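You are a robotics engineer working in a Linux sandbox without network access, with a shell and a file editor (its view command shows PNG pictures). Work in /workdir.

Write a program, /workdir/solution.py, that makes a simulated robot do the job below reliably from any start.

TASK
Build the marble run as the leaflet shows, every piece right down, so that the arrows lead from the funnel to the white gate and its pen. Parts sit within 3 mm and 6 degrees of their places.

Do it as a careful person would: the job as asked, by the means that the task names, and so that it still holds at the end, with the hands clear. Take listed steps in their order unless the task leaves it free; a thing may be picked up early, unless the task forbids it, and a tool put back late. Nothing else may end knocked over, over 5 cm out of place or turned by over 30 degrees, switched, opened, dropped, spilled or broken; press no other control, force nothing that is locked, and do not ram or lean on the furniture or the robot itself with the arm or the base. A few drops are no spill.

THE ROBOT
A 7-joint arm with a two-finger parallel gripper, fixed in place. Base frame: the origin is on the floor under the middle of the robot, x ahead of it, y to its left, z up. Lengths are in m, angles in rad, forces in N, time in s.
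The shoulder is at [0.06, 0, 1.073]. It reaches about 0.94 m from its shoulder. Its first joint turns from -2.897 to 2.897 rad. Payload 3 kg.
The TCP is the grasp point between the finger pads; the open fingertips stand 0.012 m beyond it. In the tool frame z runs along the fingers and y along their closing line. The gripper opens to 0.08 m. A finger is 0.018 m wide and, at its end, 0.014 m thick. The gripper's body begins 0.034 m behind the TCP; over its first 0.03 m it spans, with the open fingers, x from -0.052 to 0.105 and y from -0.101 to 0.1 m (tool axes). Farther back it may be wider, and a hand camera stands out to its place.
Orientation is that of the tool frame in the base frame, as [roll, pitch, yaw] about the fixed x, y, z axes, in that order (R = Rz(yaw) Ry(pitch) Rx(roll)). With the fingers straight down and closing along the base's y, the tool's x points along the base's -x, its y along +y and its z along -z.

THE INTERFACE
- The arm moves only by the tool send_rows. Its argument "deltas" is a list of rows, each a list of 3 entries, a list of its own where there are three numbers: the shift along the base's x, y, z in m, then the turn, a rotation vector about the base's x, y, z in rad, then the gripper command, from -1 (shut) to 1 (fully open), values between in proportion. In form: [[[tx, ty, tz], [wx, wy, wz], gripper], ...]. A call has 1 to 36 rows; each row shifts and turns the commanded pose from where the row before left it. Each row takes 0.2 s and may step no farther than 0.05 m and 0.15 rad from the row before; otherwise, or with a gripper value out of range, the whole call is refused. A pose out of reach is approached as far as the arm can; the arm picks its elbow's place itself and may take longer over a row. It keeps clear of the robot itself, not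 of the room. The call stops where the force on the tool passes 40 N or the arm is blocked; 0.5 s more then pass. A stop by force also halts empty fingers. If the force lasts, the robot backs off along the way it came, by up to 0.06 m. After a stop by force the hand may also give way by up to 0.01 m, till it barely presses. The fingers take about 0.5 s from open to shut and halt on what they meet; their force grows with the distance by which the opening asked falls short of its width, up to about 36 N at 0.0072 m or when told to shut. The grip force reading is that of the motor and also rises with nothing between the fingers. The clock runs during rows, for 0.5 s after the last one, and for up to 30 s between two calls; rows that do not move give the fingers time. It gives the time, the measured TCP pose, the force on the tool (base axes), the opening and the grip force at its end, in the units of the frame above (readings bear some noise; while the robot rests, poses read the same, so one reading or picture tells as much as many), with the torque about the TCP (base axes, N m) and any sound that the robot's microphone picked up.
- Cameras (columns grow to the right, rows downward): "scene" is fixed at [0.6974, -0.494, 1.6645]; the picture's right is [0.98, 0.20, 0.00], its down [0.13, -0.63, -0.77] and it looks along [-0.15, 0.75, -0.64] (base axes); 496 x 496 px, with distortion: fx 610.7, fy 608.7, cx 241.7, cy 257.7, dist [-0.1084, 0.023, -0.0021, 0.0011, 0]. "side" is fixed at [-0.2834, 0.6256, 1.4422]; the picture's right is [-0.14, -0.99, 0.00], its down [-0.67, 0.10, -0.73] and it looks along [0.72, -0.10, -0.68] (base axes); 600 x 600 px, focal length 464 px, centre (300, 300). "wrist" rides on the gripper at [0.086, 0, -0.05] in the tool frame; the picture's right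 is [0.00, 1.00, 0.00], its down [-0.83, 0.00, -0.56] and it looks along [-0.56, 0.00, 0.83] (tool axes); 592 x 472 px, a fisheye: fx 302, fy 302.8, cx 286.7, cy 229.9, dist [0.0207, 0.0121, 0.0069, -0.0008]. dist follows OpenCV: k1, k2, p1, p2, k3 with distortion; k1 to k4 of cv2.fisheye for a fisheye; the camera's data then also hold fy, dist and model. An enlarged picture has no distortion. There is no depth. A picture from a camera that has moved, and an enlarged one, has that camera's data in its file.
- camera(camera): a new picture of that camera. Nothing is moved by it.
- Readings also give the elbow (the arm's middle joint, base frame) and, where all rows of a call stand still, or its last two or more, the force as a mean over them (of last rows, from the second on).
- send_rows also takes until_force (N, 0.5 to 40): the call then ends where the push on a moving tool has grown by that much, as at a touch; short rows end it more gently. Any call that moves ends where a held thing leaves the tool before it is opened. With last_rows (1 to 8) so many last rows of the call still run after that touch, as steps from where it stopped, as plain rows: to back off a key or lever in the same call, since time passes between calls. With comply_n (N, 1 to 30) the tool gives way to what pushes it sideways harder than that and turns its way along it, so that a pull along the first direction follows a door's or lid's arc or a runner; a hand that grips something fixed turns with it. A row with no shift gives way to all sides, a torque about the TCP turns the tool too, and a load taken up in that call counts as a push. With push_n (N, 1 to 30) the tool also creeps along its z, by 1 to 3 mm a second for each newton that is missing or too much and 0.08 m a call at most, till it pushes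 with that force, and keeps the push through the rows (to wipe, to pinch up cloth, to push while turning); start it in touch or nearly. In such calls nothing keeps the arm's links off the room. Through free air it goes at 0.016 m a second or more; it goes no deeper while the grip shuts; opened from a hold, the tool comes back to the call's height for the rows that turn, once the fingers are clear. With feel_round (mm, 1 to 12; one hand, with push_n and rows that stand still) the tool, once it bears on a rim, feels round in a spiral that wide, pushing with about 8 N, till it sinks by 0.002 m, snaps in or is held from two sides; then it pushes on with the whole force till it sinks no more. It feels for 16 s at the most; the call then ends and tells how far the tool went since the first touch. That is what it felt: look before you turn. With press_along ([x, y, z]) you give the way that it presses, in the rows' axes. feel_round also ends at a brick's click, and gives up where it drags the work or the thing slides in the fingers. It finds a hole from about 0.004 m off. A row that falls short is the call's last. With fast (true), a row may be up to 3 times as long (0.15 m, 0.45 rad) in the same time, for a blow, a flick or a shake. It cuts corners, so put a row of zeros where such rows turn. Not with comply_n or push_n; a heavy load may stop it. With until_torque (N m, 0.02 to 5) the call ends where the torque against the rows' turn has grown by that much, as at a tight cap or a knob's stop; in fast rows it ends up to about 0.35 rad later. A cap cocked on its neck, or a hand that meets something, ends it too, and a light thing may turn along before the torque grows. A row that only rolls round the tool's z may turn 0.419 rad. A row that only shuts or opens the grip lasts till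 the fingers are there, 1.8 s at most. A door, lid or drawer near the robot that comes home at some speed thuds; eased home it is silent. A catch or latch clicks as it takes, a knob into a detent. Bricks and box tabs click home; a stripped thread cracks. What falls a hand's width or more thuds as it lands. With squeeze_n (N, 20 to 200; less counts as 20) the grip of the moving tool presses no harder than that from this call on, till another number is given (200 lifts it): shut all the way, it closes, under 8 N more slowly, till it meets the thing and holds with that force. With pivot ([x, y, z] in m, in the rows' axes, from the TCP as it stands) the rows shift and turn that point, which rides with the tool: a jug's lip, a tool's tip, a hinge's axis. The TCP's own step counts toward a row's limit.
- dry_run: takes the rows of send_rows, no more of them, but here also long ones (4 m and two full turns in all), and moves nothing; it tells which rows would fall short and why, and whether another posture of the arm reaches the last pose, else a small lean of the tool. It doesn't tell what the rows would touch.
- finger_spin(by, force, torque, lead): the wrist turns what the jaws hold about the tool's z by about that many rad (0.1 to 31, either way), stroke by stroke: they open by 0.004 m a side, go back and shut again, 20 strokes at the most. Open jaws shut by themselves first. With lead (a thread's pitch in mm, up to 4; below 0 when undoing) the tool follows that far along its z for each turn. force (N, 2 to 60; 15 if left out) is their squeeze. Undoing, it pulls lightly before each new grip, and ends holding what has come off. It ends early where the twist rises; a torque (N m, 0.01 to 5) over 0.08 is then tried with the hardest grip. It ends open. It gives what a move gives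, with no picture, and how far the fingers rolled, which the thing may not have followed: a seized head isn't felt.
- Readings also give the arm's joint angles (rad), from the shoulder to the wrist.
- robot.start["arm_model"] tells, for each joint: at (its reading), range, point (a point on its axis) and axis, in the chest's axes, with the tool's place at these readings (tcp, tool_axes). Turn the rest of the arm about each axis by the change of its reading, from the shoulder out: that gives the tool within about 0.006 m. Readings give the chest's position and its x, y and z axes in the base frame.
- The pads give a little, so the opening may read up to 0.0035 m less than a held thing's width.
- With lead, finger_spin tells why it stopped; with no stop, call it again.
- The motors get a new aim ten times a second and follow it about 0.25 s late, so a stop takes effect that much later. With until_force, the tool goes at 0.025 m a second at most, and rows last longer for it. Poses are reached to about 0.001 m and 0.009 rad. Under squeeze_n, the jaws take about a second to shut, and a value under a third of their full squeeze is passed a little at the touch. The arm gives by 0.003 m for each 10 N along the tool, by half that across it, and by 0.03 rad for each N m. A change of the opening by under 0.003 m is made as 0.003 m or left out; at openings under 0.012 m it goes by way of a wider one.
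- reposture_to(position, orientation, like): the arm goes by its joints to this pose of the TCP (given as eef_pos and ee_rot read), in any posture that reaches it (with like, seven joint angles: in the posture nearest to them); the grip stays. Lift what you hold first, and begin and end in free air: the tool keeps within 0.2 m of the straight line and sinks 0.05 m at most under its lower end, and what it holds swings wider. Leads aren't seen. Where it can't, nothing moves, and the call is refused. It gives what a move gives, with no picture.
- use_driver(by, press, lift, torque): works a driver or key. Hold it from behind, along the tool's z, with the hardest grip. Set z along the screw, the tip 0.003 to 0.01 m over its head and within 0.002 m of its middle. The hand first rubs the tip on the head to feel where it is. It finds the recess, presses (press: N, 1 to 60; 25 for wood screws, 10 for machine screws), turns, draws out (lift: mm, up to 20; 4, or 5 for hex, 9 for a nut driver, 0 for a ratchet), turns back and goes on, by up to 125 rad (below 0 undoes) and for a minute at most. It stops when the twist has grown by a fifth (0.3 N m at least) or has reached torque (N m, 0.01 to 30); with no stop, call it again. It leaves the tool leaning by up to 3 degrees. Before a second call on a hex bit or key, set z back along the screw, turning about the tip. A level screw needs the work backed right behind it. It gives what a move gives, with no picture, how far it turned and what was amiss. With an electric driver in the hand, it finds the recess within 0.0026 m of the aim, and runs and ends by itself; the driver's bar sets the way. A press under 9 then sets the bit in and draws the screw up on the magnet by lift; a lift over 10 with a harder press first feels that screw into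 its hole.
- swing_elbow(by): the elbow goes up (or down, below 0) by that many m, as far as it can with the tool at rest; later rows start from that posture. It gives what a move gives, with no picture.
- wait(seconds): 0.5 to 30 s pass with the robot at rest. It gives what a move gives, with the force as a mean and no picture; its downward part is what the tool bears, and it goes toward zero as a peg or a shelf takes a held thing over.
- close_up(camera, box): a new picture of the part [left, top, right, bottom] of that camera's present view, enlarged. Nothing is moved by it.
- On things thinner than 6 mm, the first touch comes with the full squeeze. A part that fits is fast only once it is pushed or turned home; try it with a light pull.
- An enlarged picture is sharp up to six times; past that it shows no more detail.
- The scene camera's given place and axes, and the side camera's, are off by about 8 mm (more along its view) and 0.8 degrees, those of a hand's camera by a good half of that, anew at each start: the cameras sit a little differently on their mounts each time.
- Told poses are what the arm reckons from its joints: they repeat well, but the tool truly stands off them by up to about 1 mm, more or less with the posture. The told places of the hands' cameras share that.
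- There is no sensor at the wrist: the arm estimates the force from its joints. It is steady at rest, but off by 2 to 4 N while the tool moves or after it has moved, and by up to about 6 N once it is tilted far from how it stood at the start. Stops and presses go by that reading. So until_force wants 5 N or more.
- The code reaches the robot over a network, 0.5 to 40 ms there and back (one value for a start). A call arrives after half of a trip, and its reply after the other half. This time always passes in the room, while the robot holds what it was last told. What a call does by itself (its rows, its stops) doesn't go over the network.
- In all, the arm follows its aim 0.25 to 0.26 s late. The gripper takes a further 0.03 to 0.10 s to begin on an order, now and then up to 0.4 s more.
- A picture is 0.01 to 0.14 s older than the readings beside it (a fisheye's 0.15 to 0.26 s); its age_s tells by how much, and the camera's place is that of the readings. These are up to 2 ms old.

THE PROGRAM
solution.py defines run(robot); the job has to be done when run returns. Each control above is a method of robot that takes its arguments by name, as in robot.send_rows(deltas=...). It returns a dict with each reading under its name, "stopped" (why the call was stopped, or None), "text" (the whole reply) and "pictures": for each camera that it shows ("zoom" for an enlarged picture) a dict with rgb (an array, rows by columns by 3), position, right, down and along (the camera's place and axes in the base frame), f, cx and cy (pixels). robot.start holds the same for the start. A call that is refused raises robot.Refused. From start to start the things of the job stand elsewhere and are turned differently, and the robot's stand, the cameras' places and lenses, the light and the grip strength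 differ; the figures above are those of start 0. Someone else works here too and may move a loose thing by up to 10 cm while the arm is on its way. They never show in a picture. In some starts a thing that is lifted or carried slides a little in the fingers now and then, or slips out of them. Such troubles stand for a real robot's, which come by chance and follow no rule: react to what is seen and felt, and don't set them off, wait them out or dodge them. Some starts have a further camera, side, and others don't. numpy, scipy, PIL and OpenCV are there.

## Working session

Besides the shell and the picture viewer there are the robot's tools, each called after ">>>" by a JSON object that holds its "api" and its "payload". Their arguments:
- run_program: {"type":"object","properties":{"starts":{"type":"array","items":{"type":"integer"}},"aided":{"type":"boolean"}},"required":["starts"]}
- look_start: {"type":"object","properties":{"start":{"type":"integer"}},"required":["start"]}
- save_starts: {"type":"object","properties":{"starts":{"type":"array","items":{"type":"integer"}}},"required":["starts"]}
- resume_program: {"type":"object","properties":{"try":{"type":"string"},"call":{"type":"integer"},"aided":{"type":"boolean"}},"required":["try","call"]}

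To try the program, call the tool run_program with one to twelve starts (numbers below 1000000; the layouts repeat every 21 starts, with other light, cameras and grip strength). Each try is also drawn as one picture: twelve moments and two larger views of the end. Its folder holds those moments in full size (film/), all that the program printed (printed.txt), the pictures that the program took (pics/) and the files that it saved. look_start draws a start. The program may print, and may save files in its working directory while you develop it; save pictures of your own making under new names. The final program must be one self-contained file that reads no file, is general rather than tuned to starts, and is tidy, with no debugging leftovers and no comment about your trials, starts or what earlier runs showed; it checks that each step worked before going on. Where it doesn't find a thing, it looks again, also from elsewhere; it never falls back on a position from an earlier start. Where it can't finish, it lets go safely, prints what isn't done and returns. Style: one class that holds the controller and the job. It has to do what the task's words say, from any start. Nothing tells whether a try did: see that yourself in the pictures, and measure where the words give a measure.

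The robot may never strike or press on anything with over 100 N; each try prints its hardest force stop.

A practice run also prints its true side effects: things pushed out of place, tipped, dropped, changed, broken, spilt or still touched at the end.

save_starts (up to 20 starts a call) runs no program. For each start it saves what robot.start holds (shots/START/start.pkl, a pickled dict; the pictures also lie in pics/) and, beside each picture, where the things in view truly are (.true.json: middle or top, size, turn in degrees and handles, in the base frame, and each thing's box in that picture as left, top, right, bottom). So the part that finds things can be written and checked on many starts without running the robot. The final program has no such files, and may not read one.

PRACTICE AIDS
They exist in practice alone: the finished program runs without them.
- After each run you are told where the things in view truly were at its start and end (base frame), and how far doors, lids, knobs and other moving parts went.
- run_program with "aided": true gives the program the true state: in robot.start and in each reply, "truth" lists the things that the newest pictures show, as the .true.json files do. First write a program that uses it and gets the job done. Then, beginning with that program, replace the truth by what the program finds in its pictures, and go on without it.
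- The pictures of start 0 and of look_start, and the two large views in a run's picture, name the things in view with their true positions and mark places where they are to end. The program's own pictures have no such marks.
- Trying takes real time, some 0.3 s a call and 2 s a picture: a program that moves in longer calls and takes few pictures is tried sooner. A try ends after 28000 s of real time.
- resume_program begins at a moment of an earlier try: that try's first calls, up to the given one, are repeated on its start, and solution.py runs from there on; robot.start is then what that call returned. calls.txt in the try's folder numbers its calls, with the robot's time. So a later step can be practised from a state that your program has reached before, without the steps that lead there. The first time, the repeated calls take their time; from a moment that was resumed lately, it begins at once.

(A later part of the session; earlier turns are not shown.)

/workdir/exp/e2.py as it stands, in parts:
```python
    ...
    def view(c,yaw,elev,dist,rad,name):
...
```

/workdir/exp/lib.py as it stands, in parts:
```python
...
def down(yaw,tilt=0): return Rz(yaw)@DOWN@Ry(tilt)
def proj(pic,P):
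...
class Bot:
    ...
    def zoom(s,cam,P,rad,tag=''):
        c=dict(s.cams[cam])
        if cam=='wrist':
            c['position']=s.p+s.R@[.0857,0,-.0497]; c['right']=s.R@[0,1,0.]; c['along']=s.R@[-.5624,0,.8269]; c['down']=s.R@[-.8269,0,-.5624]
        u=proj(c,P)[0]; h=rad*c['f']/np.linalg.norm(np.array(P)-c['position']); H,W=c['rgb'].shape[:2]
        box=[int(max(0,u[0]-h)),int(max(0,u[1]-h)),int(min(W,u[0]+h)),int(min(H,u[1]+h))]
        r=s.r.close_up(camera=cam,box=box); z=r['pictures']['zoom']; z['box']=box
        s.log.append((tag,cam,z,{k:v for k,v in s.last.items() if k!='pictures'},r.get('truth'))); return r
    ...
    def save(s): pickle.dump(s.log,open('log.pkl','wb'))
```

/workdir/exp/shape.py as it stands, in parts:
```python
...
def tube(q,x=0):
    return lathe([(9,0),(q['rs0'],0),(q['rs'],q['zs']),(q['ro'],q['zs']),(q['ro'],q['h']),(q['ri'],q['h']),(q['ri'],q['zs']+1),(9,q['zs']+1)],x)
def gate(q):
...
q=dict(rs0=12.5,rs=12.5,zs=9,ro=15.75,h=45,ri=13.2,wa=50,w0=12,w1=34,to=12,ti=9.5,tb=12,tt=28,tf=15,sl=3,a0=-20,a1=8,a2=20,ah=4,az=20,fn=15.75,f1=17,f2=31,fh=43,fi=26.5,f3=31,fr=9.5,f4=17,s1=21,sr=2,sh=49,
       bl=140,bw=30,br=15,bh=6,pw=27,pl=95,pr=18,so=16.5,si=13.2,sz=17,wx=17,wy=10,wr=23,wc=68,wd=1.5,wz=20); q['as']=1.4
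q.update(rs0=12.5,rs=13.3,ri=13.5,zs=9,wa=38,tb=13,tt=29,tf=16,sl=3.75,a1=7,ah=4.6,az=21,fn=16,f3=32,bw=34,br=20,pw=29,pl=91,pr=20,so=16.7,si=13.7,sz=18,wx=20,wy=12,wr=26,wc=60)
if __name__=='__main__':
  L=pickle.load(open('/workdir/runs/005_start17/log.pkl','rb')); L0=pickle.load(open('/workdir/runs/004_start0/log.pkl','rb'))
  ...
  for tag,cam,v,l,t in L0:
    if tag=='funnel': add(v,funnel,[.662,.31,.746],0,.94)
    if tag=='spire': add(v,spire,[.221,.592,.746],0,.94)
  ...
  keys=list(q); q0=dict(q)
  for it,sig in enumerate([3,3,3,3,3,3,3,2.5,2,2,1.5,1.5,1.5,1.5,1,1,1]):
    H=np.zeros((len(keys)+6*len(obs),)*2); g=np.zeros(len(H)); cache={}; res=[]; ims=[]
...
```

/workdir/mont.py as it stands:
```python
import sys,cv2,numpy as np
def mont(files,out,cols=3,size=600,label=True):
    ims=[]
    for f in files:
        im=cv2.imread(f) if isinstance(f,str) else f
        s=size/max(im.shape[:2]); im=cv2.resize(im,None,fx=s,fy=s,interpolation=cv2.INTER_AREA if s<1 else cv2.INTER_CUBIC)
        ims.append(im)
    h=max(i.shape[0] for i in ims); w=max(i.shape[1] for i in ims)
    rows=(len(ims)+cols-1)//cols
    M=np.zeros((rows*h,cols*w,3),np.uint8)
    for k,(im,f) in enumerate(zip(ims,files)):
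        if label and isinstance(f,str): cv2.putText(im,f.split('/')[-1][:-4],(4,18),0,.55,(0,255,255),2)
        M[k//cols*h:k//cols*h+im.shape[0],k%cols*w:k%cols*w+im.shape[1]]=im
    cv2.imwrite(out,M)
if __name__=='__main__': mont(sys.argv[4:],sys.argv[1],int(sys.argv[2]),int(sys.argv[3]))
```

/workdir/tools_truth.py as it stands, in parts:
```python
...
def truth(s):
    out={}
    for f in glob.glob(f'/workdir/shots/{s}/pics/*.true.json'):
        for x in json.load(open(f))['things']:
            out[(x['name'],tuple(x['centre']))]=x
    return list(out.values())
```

View /tmp/a.png

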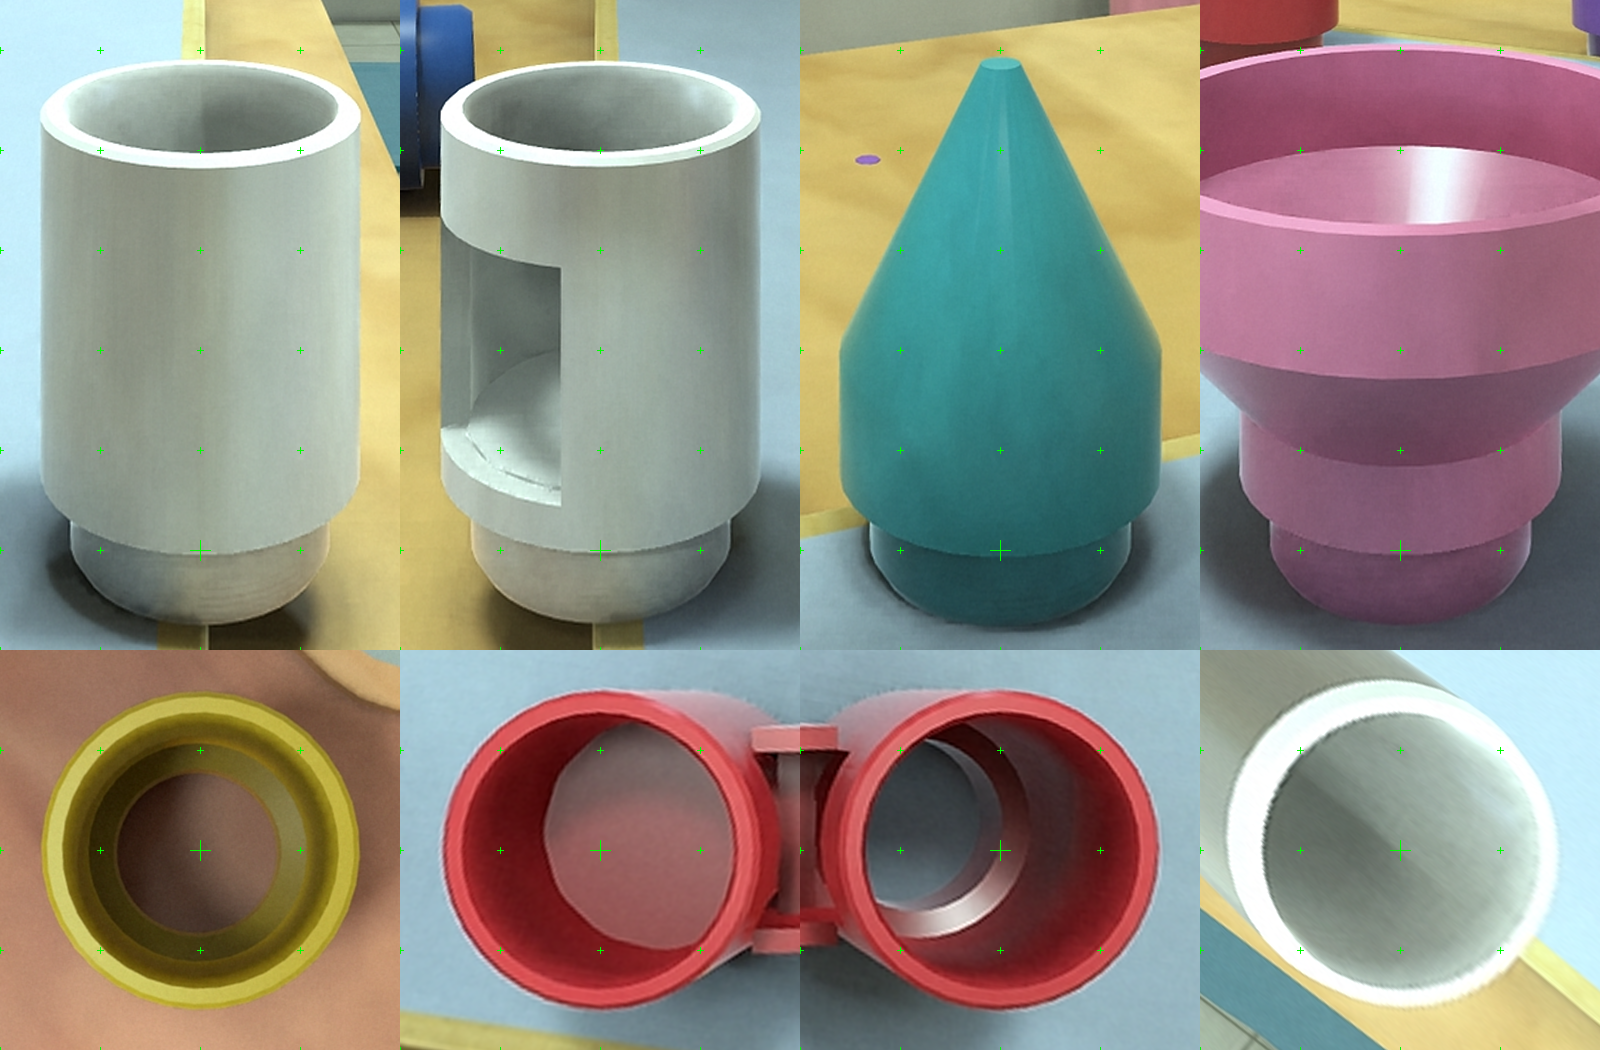

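```bash
cd /workdir && python3 - <<'E'
s=open('/workdir/exp/shape.py').read()
s=s.replace("(q['rs0'],0),(q['rs'],q['zs'])","(q['rs0'],0),(q['rs'],1.5),(q['rs'],q['zs'])").replace("(q['ro'],q['h']),(q['ri'],q['h'])","(q['ro'],q['h']-.6),(q['ro']-.6,q['h']),(q['ri'],q['h'])")
s=s.replace("(q['ri'],q['zs']+1),(9,q['zs']+1)]","(q['ri'],q['z1']),(q['r2'],q['z2']),(q['r2'],0)]")
s=s.replace("if __name__","q.update(z1=12,z2=9,r2=10.8,rs0=11.8,rs=13,ri=13.8,ro=16,w0=13.5,w1=35,bw=35,pw=30,pl=90,so=17,sz=20,bh=7,wz=19,wr=27,tb=13.4,tt=29.4,tf=16.4,az=21.4)\nif __name__")
s=s.replace("    if tag=='funnel': add","    if tag=='xfunnel': add").replace("[3,3,3,3,3,3,3,2.5,2,2,1.5,1.5,1.5,1.5,1,1,1]","[4,4,3,3,3,2,2,2,2,2,1.5,1.5,1.5,1.5,1,1,1]").replace("it<2","it<6")
open('/workdir/exp/shape.py','w').write(s)
E
python3 exp/shape.py
cat > exp/e3.py <<'E'
def run(robot):
    b=Bot(robot)
    go0=b.go
    def go(p=None,R=None,**k):
        p=b.p if p is None else np.array(p); R=b.R if R is None else R
        l=go0(p,R,**k)
        x=[t for t in l['text'].split('\n') if t.split(':')[0] not in ('clock','eef_pos','ee_rot','contact_force','torque','gripper_width','gripper_force','joint angles','elbow','chest position','chest axes')]
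        if x: print('   ',x)
        if not l['stopped']: b.p,b.R=p,R
        return l
    def tr(n):
        r=b.zoom('wrist',b.p-[0,0,.02],.05,n); print('  T',[(t['centre'],t['yaw'],t['tilt']) for t in r['truth'] if n in t['name'] or 'base' in t['name']])
    def move(c,gz,yaw,d,yaw2,n,err=(0,0)):
        go([c[0],c[1],.88],down(yaw),g=.5); go([c[0],c[1],.747+gz]); go(g=-1,hold=3); go([c[0],c[1],.88]); tr(n)
        go([d[0]+err[0],d[1]+err[1],.88],down(yaw2)); go(np.r_[b.p[:2],d[2]+gz+.014],hold=1); tr(n)
        go(b.p-[0,0,.018],step=.003,until_force=8); tr(n)
        go(hold=1)
        go(g=.3,hold=1); go(b.p+[0,0,.06]); tr(n)
    move([.518,.145],.034,0,[.5465,-.078,.758],0,'blue marble')
    move([.403+.003,.084+.002],.034,0,[.5465,.032,.758],0,'blue marble',(.003,.0018))
    move([.38,-.228],.034,np.radians(40),[.5465,-.188,.758],0,'gate')
    move([.63,-.233],.022,np.radians(99),[.5465,-.133,.794],np.radians(90),'red')
    go([.5465,.032,.9],down(0),g=-1); go([.5465,.032+.013,.82]); go(b.p-[0,0,.018],step=.003,until_force=8); go(b.p+[0,0,.06]); tr('blue marble')
    go([.45,0,.88]); go([.45,0,.77]);  go(b.p-[0,0,.02],step=.003,until_force=6); go(hold=2); go(b.p+[0,0,.001]); go(b.p+[0,0,.001]); go(b.p+[0,0,.001]);go(b.p+[0,0,.001]); go(b.p+[0,0,.05])
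    b.save()
E
cat exp/lib.py exp/e3.py > solution.py
```

```text
[0.174 0.208 0.186 0.2   0.246 0.217 0.213 0.248 0.221 0.243 0.202 0.208 0.207 0.209 0.194 0.216 0.221 0.214 0.201 0.143 0.254 0.141 0.307 0.425 0.266 0.242 0.252]
{'rs0': 11.94, 'rs': 12.99, 'zs': 8.87, 'ro': 16.0, 'h': 44.95, 'ri': 13.84, 'wa': 36.87, 'w0': 12.94, 'w1': 34.91, 'to': 12.05, 'ti': 9.47, 'tb': 13.31, 'tt': 29.36, 'tf': 16.4, 'sl': 3.75, 'a0': -19.97, 'a1': 7.18, 'a2': 20.15, 'ah': 4.56, 'az': 21.37, 'fn': 16.06, 'f1': 16.93, 'f2': 30.89, 'fh': 42.92, 'fi': 26.44, 'f3': 31.9, 'fr': 9.5, 'f4': 17.0, 's1': 20.89, 'sr': 2.01, 'sh': 49.06, 'bl': 139.59, 'bw': 34.69, 'br': 19.57, 'bh': 7.12, 'pw': 29.86, 'pl': 89.61, 'pr': 19.71, 'so': 16.99, 'si': 13.81, 'sz': 19.95, 'wx': 19.97, 'wy': 11.77, 'wr': 27.0, 'wc': 59.96, 'wd': 1.58, 'wz': 18.96, 'as': 1.44, 'z1': 8.73, 'z2': 9.26, 'r2': 10.52}
```

>>> {"api": "run_program", "payload": {"starts": [17], "aided": true}}

```text
start 17: the program ran to its end; ended at 70 s after 70 calls; force stops 0; side effects: none; picture: runs/006_start17/film.png
truly, at the start (base frame, m): marble run base middle [0.518, -0.079, 0.757], turned -90.0 degrees; blue marble tube middle [0.403, 0.084, 0.769], turned -134.0 degrees; blue marble tube middle [0.518, 0.145, 0.769], turned -3.0 degrees; white marble gate middle [0.38, -0.228, 0.769], turned -50.0 degrees; blue marble tube middle [0.337, -0.109, 0.757], turned 3.0 degrees; red marble chute middle [0.63, -0.233, 0.769], turned 99.0 degrees; green marble chute middle [0.633, 0.191, 0.769], turned -90.0 degrees; yellow marble tube middle [0.533, -0.516, 0.763], turned 87.0 degrees; orange marble chute middle [0.568, 0.167, 0.769], turned -90.0 degrees; yellow marble tube middle [0.429, -0.507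, 0.757], turned -174.0 degrees; purple marble chute middle [0.648, -0.39, 0.767], turned 45.0 degrees; teal marble spire middle [0.489, 0.291, 0.771], turned -160.0 degrees; yellow marble tube middle [0.497, -0.289, 0.769], turned -90.0 degrees; pink marble funnel middle [0.496, -0.379, 0.768], turned -90.0 degrees; blue work board middle [0.525, -0.079, 0.744], turned -90.0 degrees
truly, at the end (base frame, m): marble run base middle [0.519, -0.077, 0.757], turned -90.0 degrees; blue marble tube middle [0.547, 0.033, 0.78], turned -134.0 degrees; blue marble tube middle [0.547, -0.077, 0.78], turned -1.0 degrees; white marble gate middle [0.546, -0.187, 0.78], turned -90.0 degrees; blue marble tube middle [0.337, -0.109, 0.757], turned 3.0 degrees; red marble chute middle [0.546, -0.131, 0.816], turned 90.0 degrees; green marble chute middle [0.633, 0.191, 0.769], turned -90.0 degrees; yellow marble tube middle [0.533, -0.516, 0.763], turned 87.0 degrees; orange marble chute middle [0.568, 0.167, 0.769], turned -90.0 degrees; yellow marble tube middle [0.429, -0.507, 0.757], turned -174.0 degrees; purple marble chute middle [0.648, -0.39, 0.767], turned 45.0 degrees; teal marble spire middle [0.489, 0.291, 0.771], turned -160.0 degrees; yellow marble tube middle [0.497, -0.289, 0.769], turned -90.0 degrees; pink marble funnel middle [0.496, -0.379, 0.768], turned -90.0 degrees; blue work board middle [0.525, -0.079, 0.744], turned -90.0 degrees
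ints allow a turn about the tool's z of: [2.793, -4.538]", "stopped in row 5: the force on the tool changed by as much as was asked; the commanded pose now lies on the row's line, as far along as the tool got"]
go [0.5461 0.0458 0.8751] err mm [-0.6 -0.8  0.3] rot [ 0.    -0.003  0.   ] F [-0.5, -0.2, 0.1] w 0.0 23.5 None []
    ["joints allow a turn about the tool's z of: [1.92, -4.363]"]
  T [([0.519, -0.077, 0.757], -90.0, 0), ([0.547, 0.033, 0.78], -134.0, 0), ([0.547, -0.077, 0.78], -1.0, 0), ([0.337, -0.109, 0.757], 3.0, 92)]
go [0.45 0.   0.88] err mm [-0.6 -0.9 -0.8] rot [ 0.001 -0.005  0.   ] F [0.5, 0.0, 0.9] w 0.0 23.4 None []
    ["joints allow a turn about the tool's z of: [2.094, -3.665]"]
go [0.45 0.   0.77] err mm [-0.1 -0.2 -0.8] rot [-0.001 -0.001  0.001] F [1.1, 0.2, 0.5] w 0.0 22.8 None []
    ["joints allow a turn about the tool's z of: [2.967, -4.538]"]
go [0.45 0.   0.75] err mm [-0.3 -0.2  8.9] rot [-0.001  0.001  0.001] F [0.4, -1.0, 0.6] w 0.0 24.2 stopped in row 6: the force on the tool changed by as much as was asked; the commanded pose now lies on the row's line, as far along as the tool got []
    ["joints allow a turn about the tool's z of: [2.967, -4.538]", "stopped in row 6: the force on the tool changed by as much as was asked; the commanded pose now lies on the row's line, as far along as the tool got"]
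go [ 0.4497 -0.0002  0.7589] err mm [0. 0. 0.] rot [ 0.    -0.002  0.   ] F [0.8, -0.8, 0.0] w 0.0 23.2 None []
    ['mean force: [0.7, -0.84, 0.1]', "joints allow a turn about the tool's z of: [2.967, -4.538]"]
go [ 0.4497 -0.0002  0.7599] err mm [-0.1  0.   0.2] rot [ 0.    -0.002  0.   ] F [0.6, -1.2, -0.4] w 0.0 23.3 None []
    ["joints allow a turn about the tool's z of: [2.967, -4.538]"]
go [ 0.4497 -0.0002  0.7609] err mm [-0.2 -0.1  0.1] rot [ 0.    -0.002  0.   ] F [0.3, -0.3, -0.3] w 0.0 23.6 None []
    ["joints allow a turn about the tool's z of: [2.967, -4.538]"]
go [ 0.4497 -0.0002  0.7619] err mm [-0.1  0.   0. ] rot [ 0.    -0.002  0.   ] F [0.6, -0.8, -0.3] w 0.0 23.6 None []
    ["joints allow a turn about the tool's z of: [2.967, -4.538]"]
go [ 0.4497 -0.0002  0.7629] err mm [-0.2  0.   0. ] rot [ 0.    -0.002  0.   ] F [0.2, -0.5, -0.6] w 0.0 23.1 None []
    ["joints allow a turn about the tool's z of: [2.967, -4.538]"]
go [ 0.4497 -0.0002  0.8129] err mm [-0.3 -0.4 -0.3] rot [ 0.    -0.002  0.   ] F [0.1, 0.4, 0.2] w 0.0 22.8 None []
    ["joints allow a turn about the tool's z of: [2.094, -4.363]"]
```

```bash
cd /workdir && grep -v "^    \[\"joints allow[^']*\]\"\]$" runs/006_start17/printed.txt | sed 's/: the force on the tool changed.*//; s/"joints allow a turn about the tool.s z of: [^"]*"//; s/None \[\]//; s/, (\[0.337[^)]*)//' | head -68 | grep -v "0\.88 *\]" | cut -c1-190; python3 mont.py /tmp/a.png 4 450 $(ls runs/006_start17/pics/*zoom*.png | sed -n '2p;3p;6p;7p;10p;14p;15p;16p')
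```

```text
    []
go [0.518 0.145 0.781] err mm [0.7 0.4 0.2] rot [0.001 0.    0.   ] F [-0.4, -0.5, 0.7] w 0.06 0.1 
    []
go [0.518 0.145 0.781] err mm [-0.2 -0.4  0.4] rot [0.001 0.    0.   ] F [0.0, 0.0, 1.0] w 0.0315 30.3 
    ['mean force: [-0.15, -0.1, 0.94]', ]
    []
  T [([0.518, -0.079, 0.757], -90.0, 0), ([0.403, 0.084, 0.769], -134.0, 0), ([0.517, 0.145, 0.868], 0.0, 1)]
    []
go [ 0.5465 -0.078   0.806 ] err mm [-0.3 -0.5 -0.4] rot [0.001 0.    0.   ] F [-0.1, 0.0, 1.4] w 0.0315 31.4 
    []
  T [([0.518, -0.079, 0.757], -90.0, 0), ([0.403, 0.084, 0.769], -134.0, 0), ([0.546, -0.079, 0.794], 0.0, 1)]
go [ 0.5465 -0.078   0.788 ] err mm [ 0.  -0.3  4. ] rot [0.001 0.    0.   ] F [-0.8, 0.2, 1.0] w 0.0315 31.0 stopped in row 7
    [, "stopped in row 7
  T [([0.519, -0.078, 0.757], -90.0, 0), ([0.403, 0.084, 0.769], -134.0, 0), ([0.547, -0.078, 0.78], 0.0, 0)]
go [ 0.5465 -0.0783  0.792 ] err mm [0. 0. 0.] rot [0. 0. 0.] F [-0.6, 0.3, 0.6] w 0.0315 31.2 
    ['mean force: [-0.68, 0.28, 0.6]', ]
go [ 0.5465 -0.0783  0.792 ] err mm [0. 0. 0.] rot [0. 0. 0.] F [-0.7, 0.2, 0.4] w 0.0525 0.1 
    ['mean force: [-0.74, 0.24, 0.43]', ]
go [ 0.5465 -0.0783  0.852 ] err mm [-0.3  0.  -0. ] rot [0. 0. 0.] F [-0.5, -0.7, -0.2] w 0.0525 0.0 
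    []
  T [([0.519, -0.078, 0.757], -90.0, 0), ([0.403, 0.084, 0.769], -134.0, 0), ([0.547, -0.078, 0.78], 0.0, 0)]
    []
go [0.406 0.086 0.781] err mm [-0.1  0.4 -0.2] rot [-0.002  0.002  0.001] F [0.5, -0.1, 0.2] w 0.0605 0.1 
    []
go [0.406 0.086 0.781] err mm [ 0.2 -0.   0. ] rot [-0.001 -0.     0.001] F [-0.3, -0.1, -0.5] w 0.0325 31.1 
    ['mean force: [0.16, -0.25, -0.25]', ]
    []
  T [([0.519, -0.078, 0.757], -90.0, 0), ([0.402, 0.086, 0.868], -134.0, 0), ([0.547, -0.078, 0.78], 0.0, 0)]
    []
go [0.5495 0.0338 0.806 ] err mm [ 0.  -0.2  0.7] rot [-0.001 -0.     0.001] F [0.5, -0.7, 0.3] w 0.0325 31.0 
    []
  T [([0.519, -0.078, 0.757], -90.0, 0), ([0.546, 0.033, 0.795], -134.0, 0), ([0.547, -0.078, 0.78], 0.0, 0)]
go [0.5495 0.0338 0.788 ] err mm [ 0.7 -0.   3.7] rot [-0.001  0.002  0.001] F [0.2, -0.2, 0.6] w 0.0325 31.0 stopped in row 7
    [, "stopped in row 7
  T [([0.519, -0.076, 0.757], -90.0, 0), ([0.546, 0.034, 0.78], -134.0, 0), ([0.547, -0.076, 0.78], 0.0, 0)]
go [0.5502 0.0338 0.7917] err mm [-0.1 -0.1  0. ] rot [ 0.    -0.002 -0.   ] F [0.1, -0.3, 0.2] w 0.0325 31.3 
    ['mean force: [0.21, -0.24, 0.3]', ]
go [0.5502 0.0338 0.7917] err mm [-0.1 -0.1  0. ] rot [ 0.    -0.002 -0.   ] F [0.2, -0.4, 0.1] w 0.0515 0.1 
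    ['mean force: [0.19, -0.32, 0.11]', ]
go [0.5502 0.0338 0.8517] err mm [-1.1 -0.3 -0.1] rot [ 0.    -0.002 -0.   ] F [0.4, 0.2, -0.8] w 0.0515 0.0 
    []
  T [([0.519, -0.076, 0.757], -90.0, 0), ([0.546, 0.033, 0.78], -134.0, 0), ([0.547, -0.076, 0.78], 0.0, 0)]
    []
go [ 0.38  -0.228  0.781] err mm [-1.6 -0.3 -0.1] rot [ 0.003 -0.001 -0.001] F [0.1, -1.1, 0.7] w 0.0595 0.0 
    []
go [ 0.38  -0.228  0.781] err mm [-1.4 -0.4 -0.6] rot [ 0.003 -0.001 -0.001] F [0.0, -1.5, 0.4] w 0.0315 31.1 
    ['mean force: [-0.05, -1.46, 0.49]', ]
    []
  T [([0.519, -0.076, 0.757], -90.0, 0), ([0.379, -0.227, 0.869], -50.0, 0)]
    []
go [ 0.5465 -0.188   0.806 ] err mm [-0.9  0.3  0. ] rot [ 0.002 -0.004  0.006] F [0.5, -0.5, 0.2] w 0.0315 31.3 
    []
  T [([0.519, -0.076, 0.757], -90.0, 0), ([0.547, -0.188, 0.795], -90.0, 0)]
go [ 0.5465 -0.188   0.788 ] err mm [-1.4  0.3  3.5] rot [ 0.002 -0.003 -0.004] F [-0.9, -0.1, 1.2] w 0.0315 30.5 stopped in row 7
    [, "stopped in row 7
  T [([0.519, -0.077, 0.757], -90.0, 0), ([0.546, -0.188, 0.78], -90.0, 0)]
go [ 0.5451 -0.1877  0.7915] err mm [0.1 0.  0. ] rot [0. 0. 0.] F [-0.6, -0.3, 0.5] w 0.0315 30.4 
    ['mean force: [-0.6, -0.27, 0.56]', ]
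go [ 0.5451 -0.1877  0.7915] err mm [0.1 0.1 0. ] rot [0. 0. 0.] F [-0.5, -0.2, 0.3] w 0.0525 0.1 
```

View /tmp/a.png

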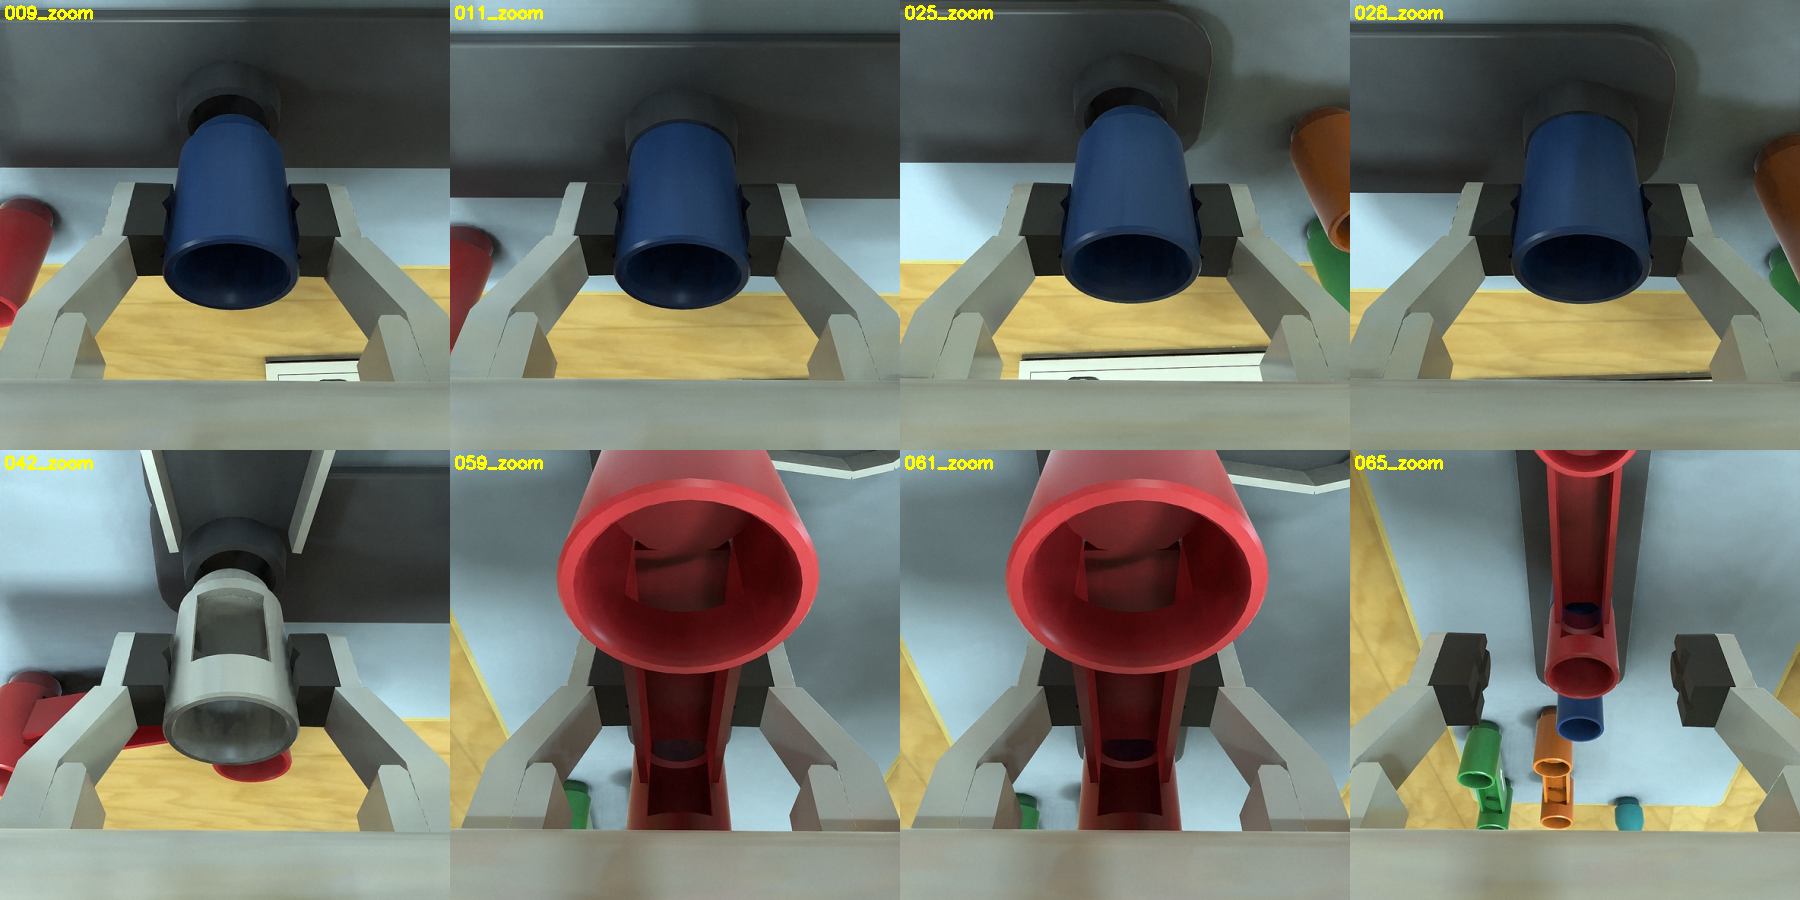

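```bash
cd /workdir
cat > /tmp/t.py <<'E'
import sys; sys.path.insert(0,'/workdir/exp')
from lib import *
import json
L=pickle.load(open('runs/005_start17/log.pkl','rb'))+pickle.load(open('runs/004_start0/log.pkl','rb'))[7::2]
for tag,cam,w,d,t in L:
    R=Ro.from_euler('xyz',d['ee_rot']).as_matrix(); print(np.round(d['eef_pos'],2),np.round(R[:,2],2),np.round(d['joint angles'],2))
def load(n):
    p=json.load(open(n+'.json')); p={k:np.array(v) if isinstance(v,list) else v for k,v in p.items()}; p['g']=cv2.imread(n+'.png',0); return p
f=load('runs/003_start0/pics/000_wrist')
for k in (7,8,9,10):
    z=load(f'runs/003_start0/pics/{k:03d}_zoom'); v,u=np.mgrid[:592,:592]+.5
    D=((u-z['cx'])/z['f'])[...,None]*f['right']+((v-z['cy'])/z['f'])[...,None]*f['down']+f['along']
    U=(proj(f,D.reshape(-1,3)+f['position'])-.5).reshape(592,592,2).astype(np.float32)
    a=cv2.remap(f['g'],U[...,0],U[...,1],cv2.INTER_CUBIC).astype(np.float32); b=cv2.GaussianBlur(z['g'].astype(np.float32),(0,0),2.5)
    c,W=cv2.findTransformECC(b,a,np.eye(2,3,dtype=np.float32),cv2.MOTION_AFFINE); print(c,W[:,:2].ravel(),(W@[296,296,1]-296)*302/z['f'])
E
python3 /tmp/t.py
```

```text
[ 0.55 -0.23  0.84] [ 0.31 -0.   -0.95] [-0.4   0.36  0.02  2.38  0.77  0.15 -1.13]
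[ 0.7  -0.23  0.91] [-0.08  0.   -1.  ] [-0.1   0.63 -0.3   1.6   0.18  1.02 -0.44]
[ 0.59 -0.28  0.84] [ 0.11  0.13 -0.99] [-0.46  0.5  -0.04  2.03  0.33  0.6  -1.66]
[ 0.59 -0.19  0.84] [ 0.1  -0.13 -0.99] [ 0.24  0.48 -0.53  2.24  0.36  0.37  0.35]
[ 0.63 -0.28  0.84] [ 0.    0.07 -1.  ] [-0.47  0.58  0.    1.86  0.09  0.74 -2.11]
[ 0.63 -0.18  0.84] [ 0.   -0.07 -1.  ] [ 0.31  0.59 -0.61  2.04  0.44  0.64  0.99]
[ 0.55 -0.08  1.  ] [-0.01  0.   -1.  ] [ 0.39 -0.06 -0.54  2.32 -0.04  0.89 -0.12]
[ 0.4  -0.08  0.92] [ 0. -0. -1.] [ 0.24 -0.39 -0.55  2.87 -0.35  0.64  0.01]
[ 0.52 -0.2   0.92] [ 0. -0. -1.] [ 0.5   0.14 -0.91  2.39  0.18  0.67 -2.11]
[0.52 0.04 0.92] [ 0. -0. -1.] [ 1.74 -1.72 -1.39  2.4  -1.55  1.8  -3.64]
[0.52 0.04 0.92] [-0.   -0.01 -1.  ] [ 1.74 -1.72 -1.39  2.39 -1.54  1.81 -3.64]
[0.52 0.04 0.92] [ 0.   -0.01 -1.  ] [ 1.74 -1.71 -1.4   2.4  -1.55  1.8  -3.64]
[ 0.52 -0.24  0.82] [-0.    0.17 -0.99] [ 1.29 -1.42 -1.74  2.15 -1.36  1.3  -1.34]
[ 0.5  -0.14  0.82] [ 0.04 -0.17 -0.99] [ 1.42 -1.15 -1.77  2.44 -1.6   1.2   2.01]
[ 0.42 -0.41  0.83] [ 0.33  0.14 -0.93] [ 0.87 -1.43 -1.81  2.17 -1.37  0.98 -0.61]
[0.46 0.22 0.83] [ 0.13  0.34 -0.93] [ 1.93 -1.43 -1.82  2.53 -1.74  0.94  0.14]
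[ 0.38 -0.15  0.83] [ 0.   -0.36 -0.93] [ 1.01  0.21 -1.43  2.86 -0.91  0.17  2.07]
[ 0.3  -0.23  0.83] [ 0.36 -0.   -0.93] [ 0.94  0.35 -1.52  2.86  1.74  0.53 -2.19]
[ 0.38 -0.31  0.83] [ 0.    0.36 -0.93] [ 0.17  0.53 -0.99  2.34  0.85  1.01 -3.03]
[0.62 0.33 0.84] [-0.48 -0.   -0.88] [ 0.61  0.87 -0.2   1.32  0.36  1.44  0.31]
[0.57 0.38 0.84] [-0.03 -0.48 -0.88] [ 0.86  0.76 -0.15  1.53 -0.26  1.24 -0.64]
[0.57 0.28 0.84] [-0.03  0.48 -0.88] [ 0.61  0.44 -0.18  2.14  1.04  0.63  1.08]
[0.7  0.32 0.84] [-0.46  0.03 -0.89] [ 0.41  1.29 -0.04  0.53  0.24  1.75  0.48]
[0.66 0.36 0.84] [-0.03 -0.48 -0.88] [ 0.61  1.    0.05  1.1  -0.43  1.4  -0.71]
[0.27 0.59 0.84] [-0.48 -0.   -0.88] [0.87 0.68 0.28 1.71 0.31 1.02 0.92]
[0.22 0.64 0.85] [-0.03 -0.47 -0.88] [ 1.16  0.99  0.31  1.11 -0.31  1.57 -0.02]
[0.3  0.69 0.85] [-0.2  -0.26 -0.94] [ 1.11  1.27  0.28  0.58 -0.16  1.63  0.22]
[0.27 0.73 0.85] [ 0.07 -0.22 -0.97] [ 1.28  1.36  0.21  0.4  -0.32  1.59 -0.09]
[0.67 0.16 0.84] [-0.48  0.01 -0.88] [ 0.27  0.83 -0.07  1.38  0.16  1.42  0.16]
[0.62 0.21 0.84] [-0.03 -0.48 -0.88] [ 0.5   0.61 -0.03  1.8  -0.47  1.05 -0.72]
0.994016275947019 [0.9975 0.0024 0.0015 0.9987] [-0.3327  0.0364]
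0.972116921383889 [1.0004 0.0025 0.0061 0.9944] [-0.2353  0.3415]
0.988460783931613 [ 1.0007 -0.0008  0.0003  0.9996] [ 0.2664 -0.0127]
0.8694474382953626 [1.0066 0.0096 0.0152 0.9733] [-0.1954  0.2542]
```

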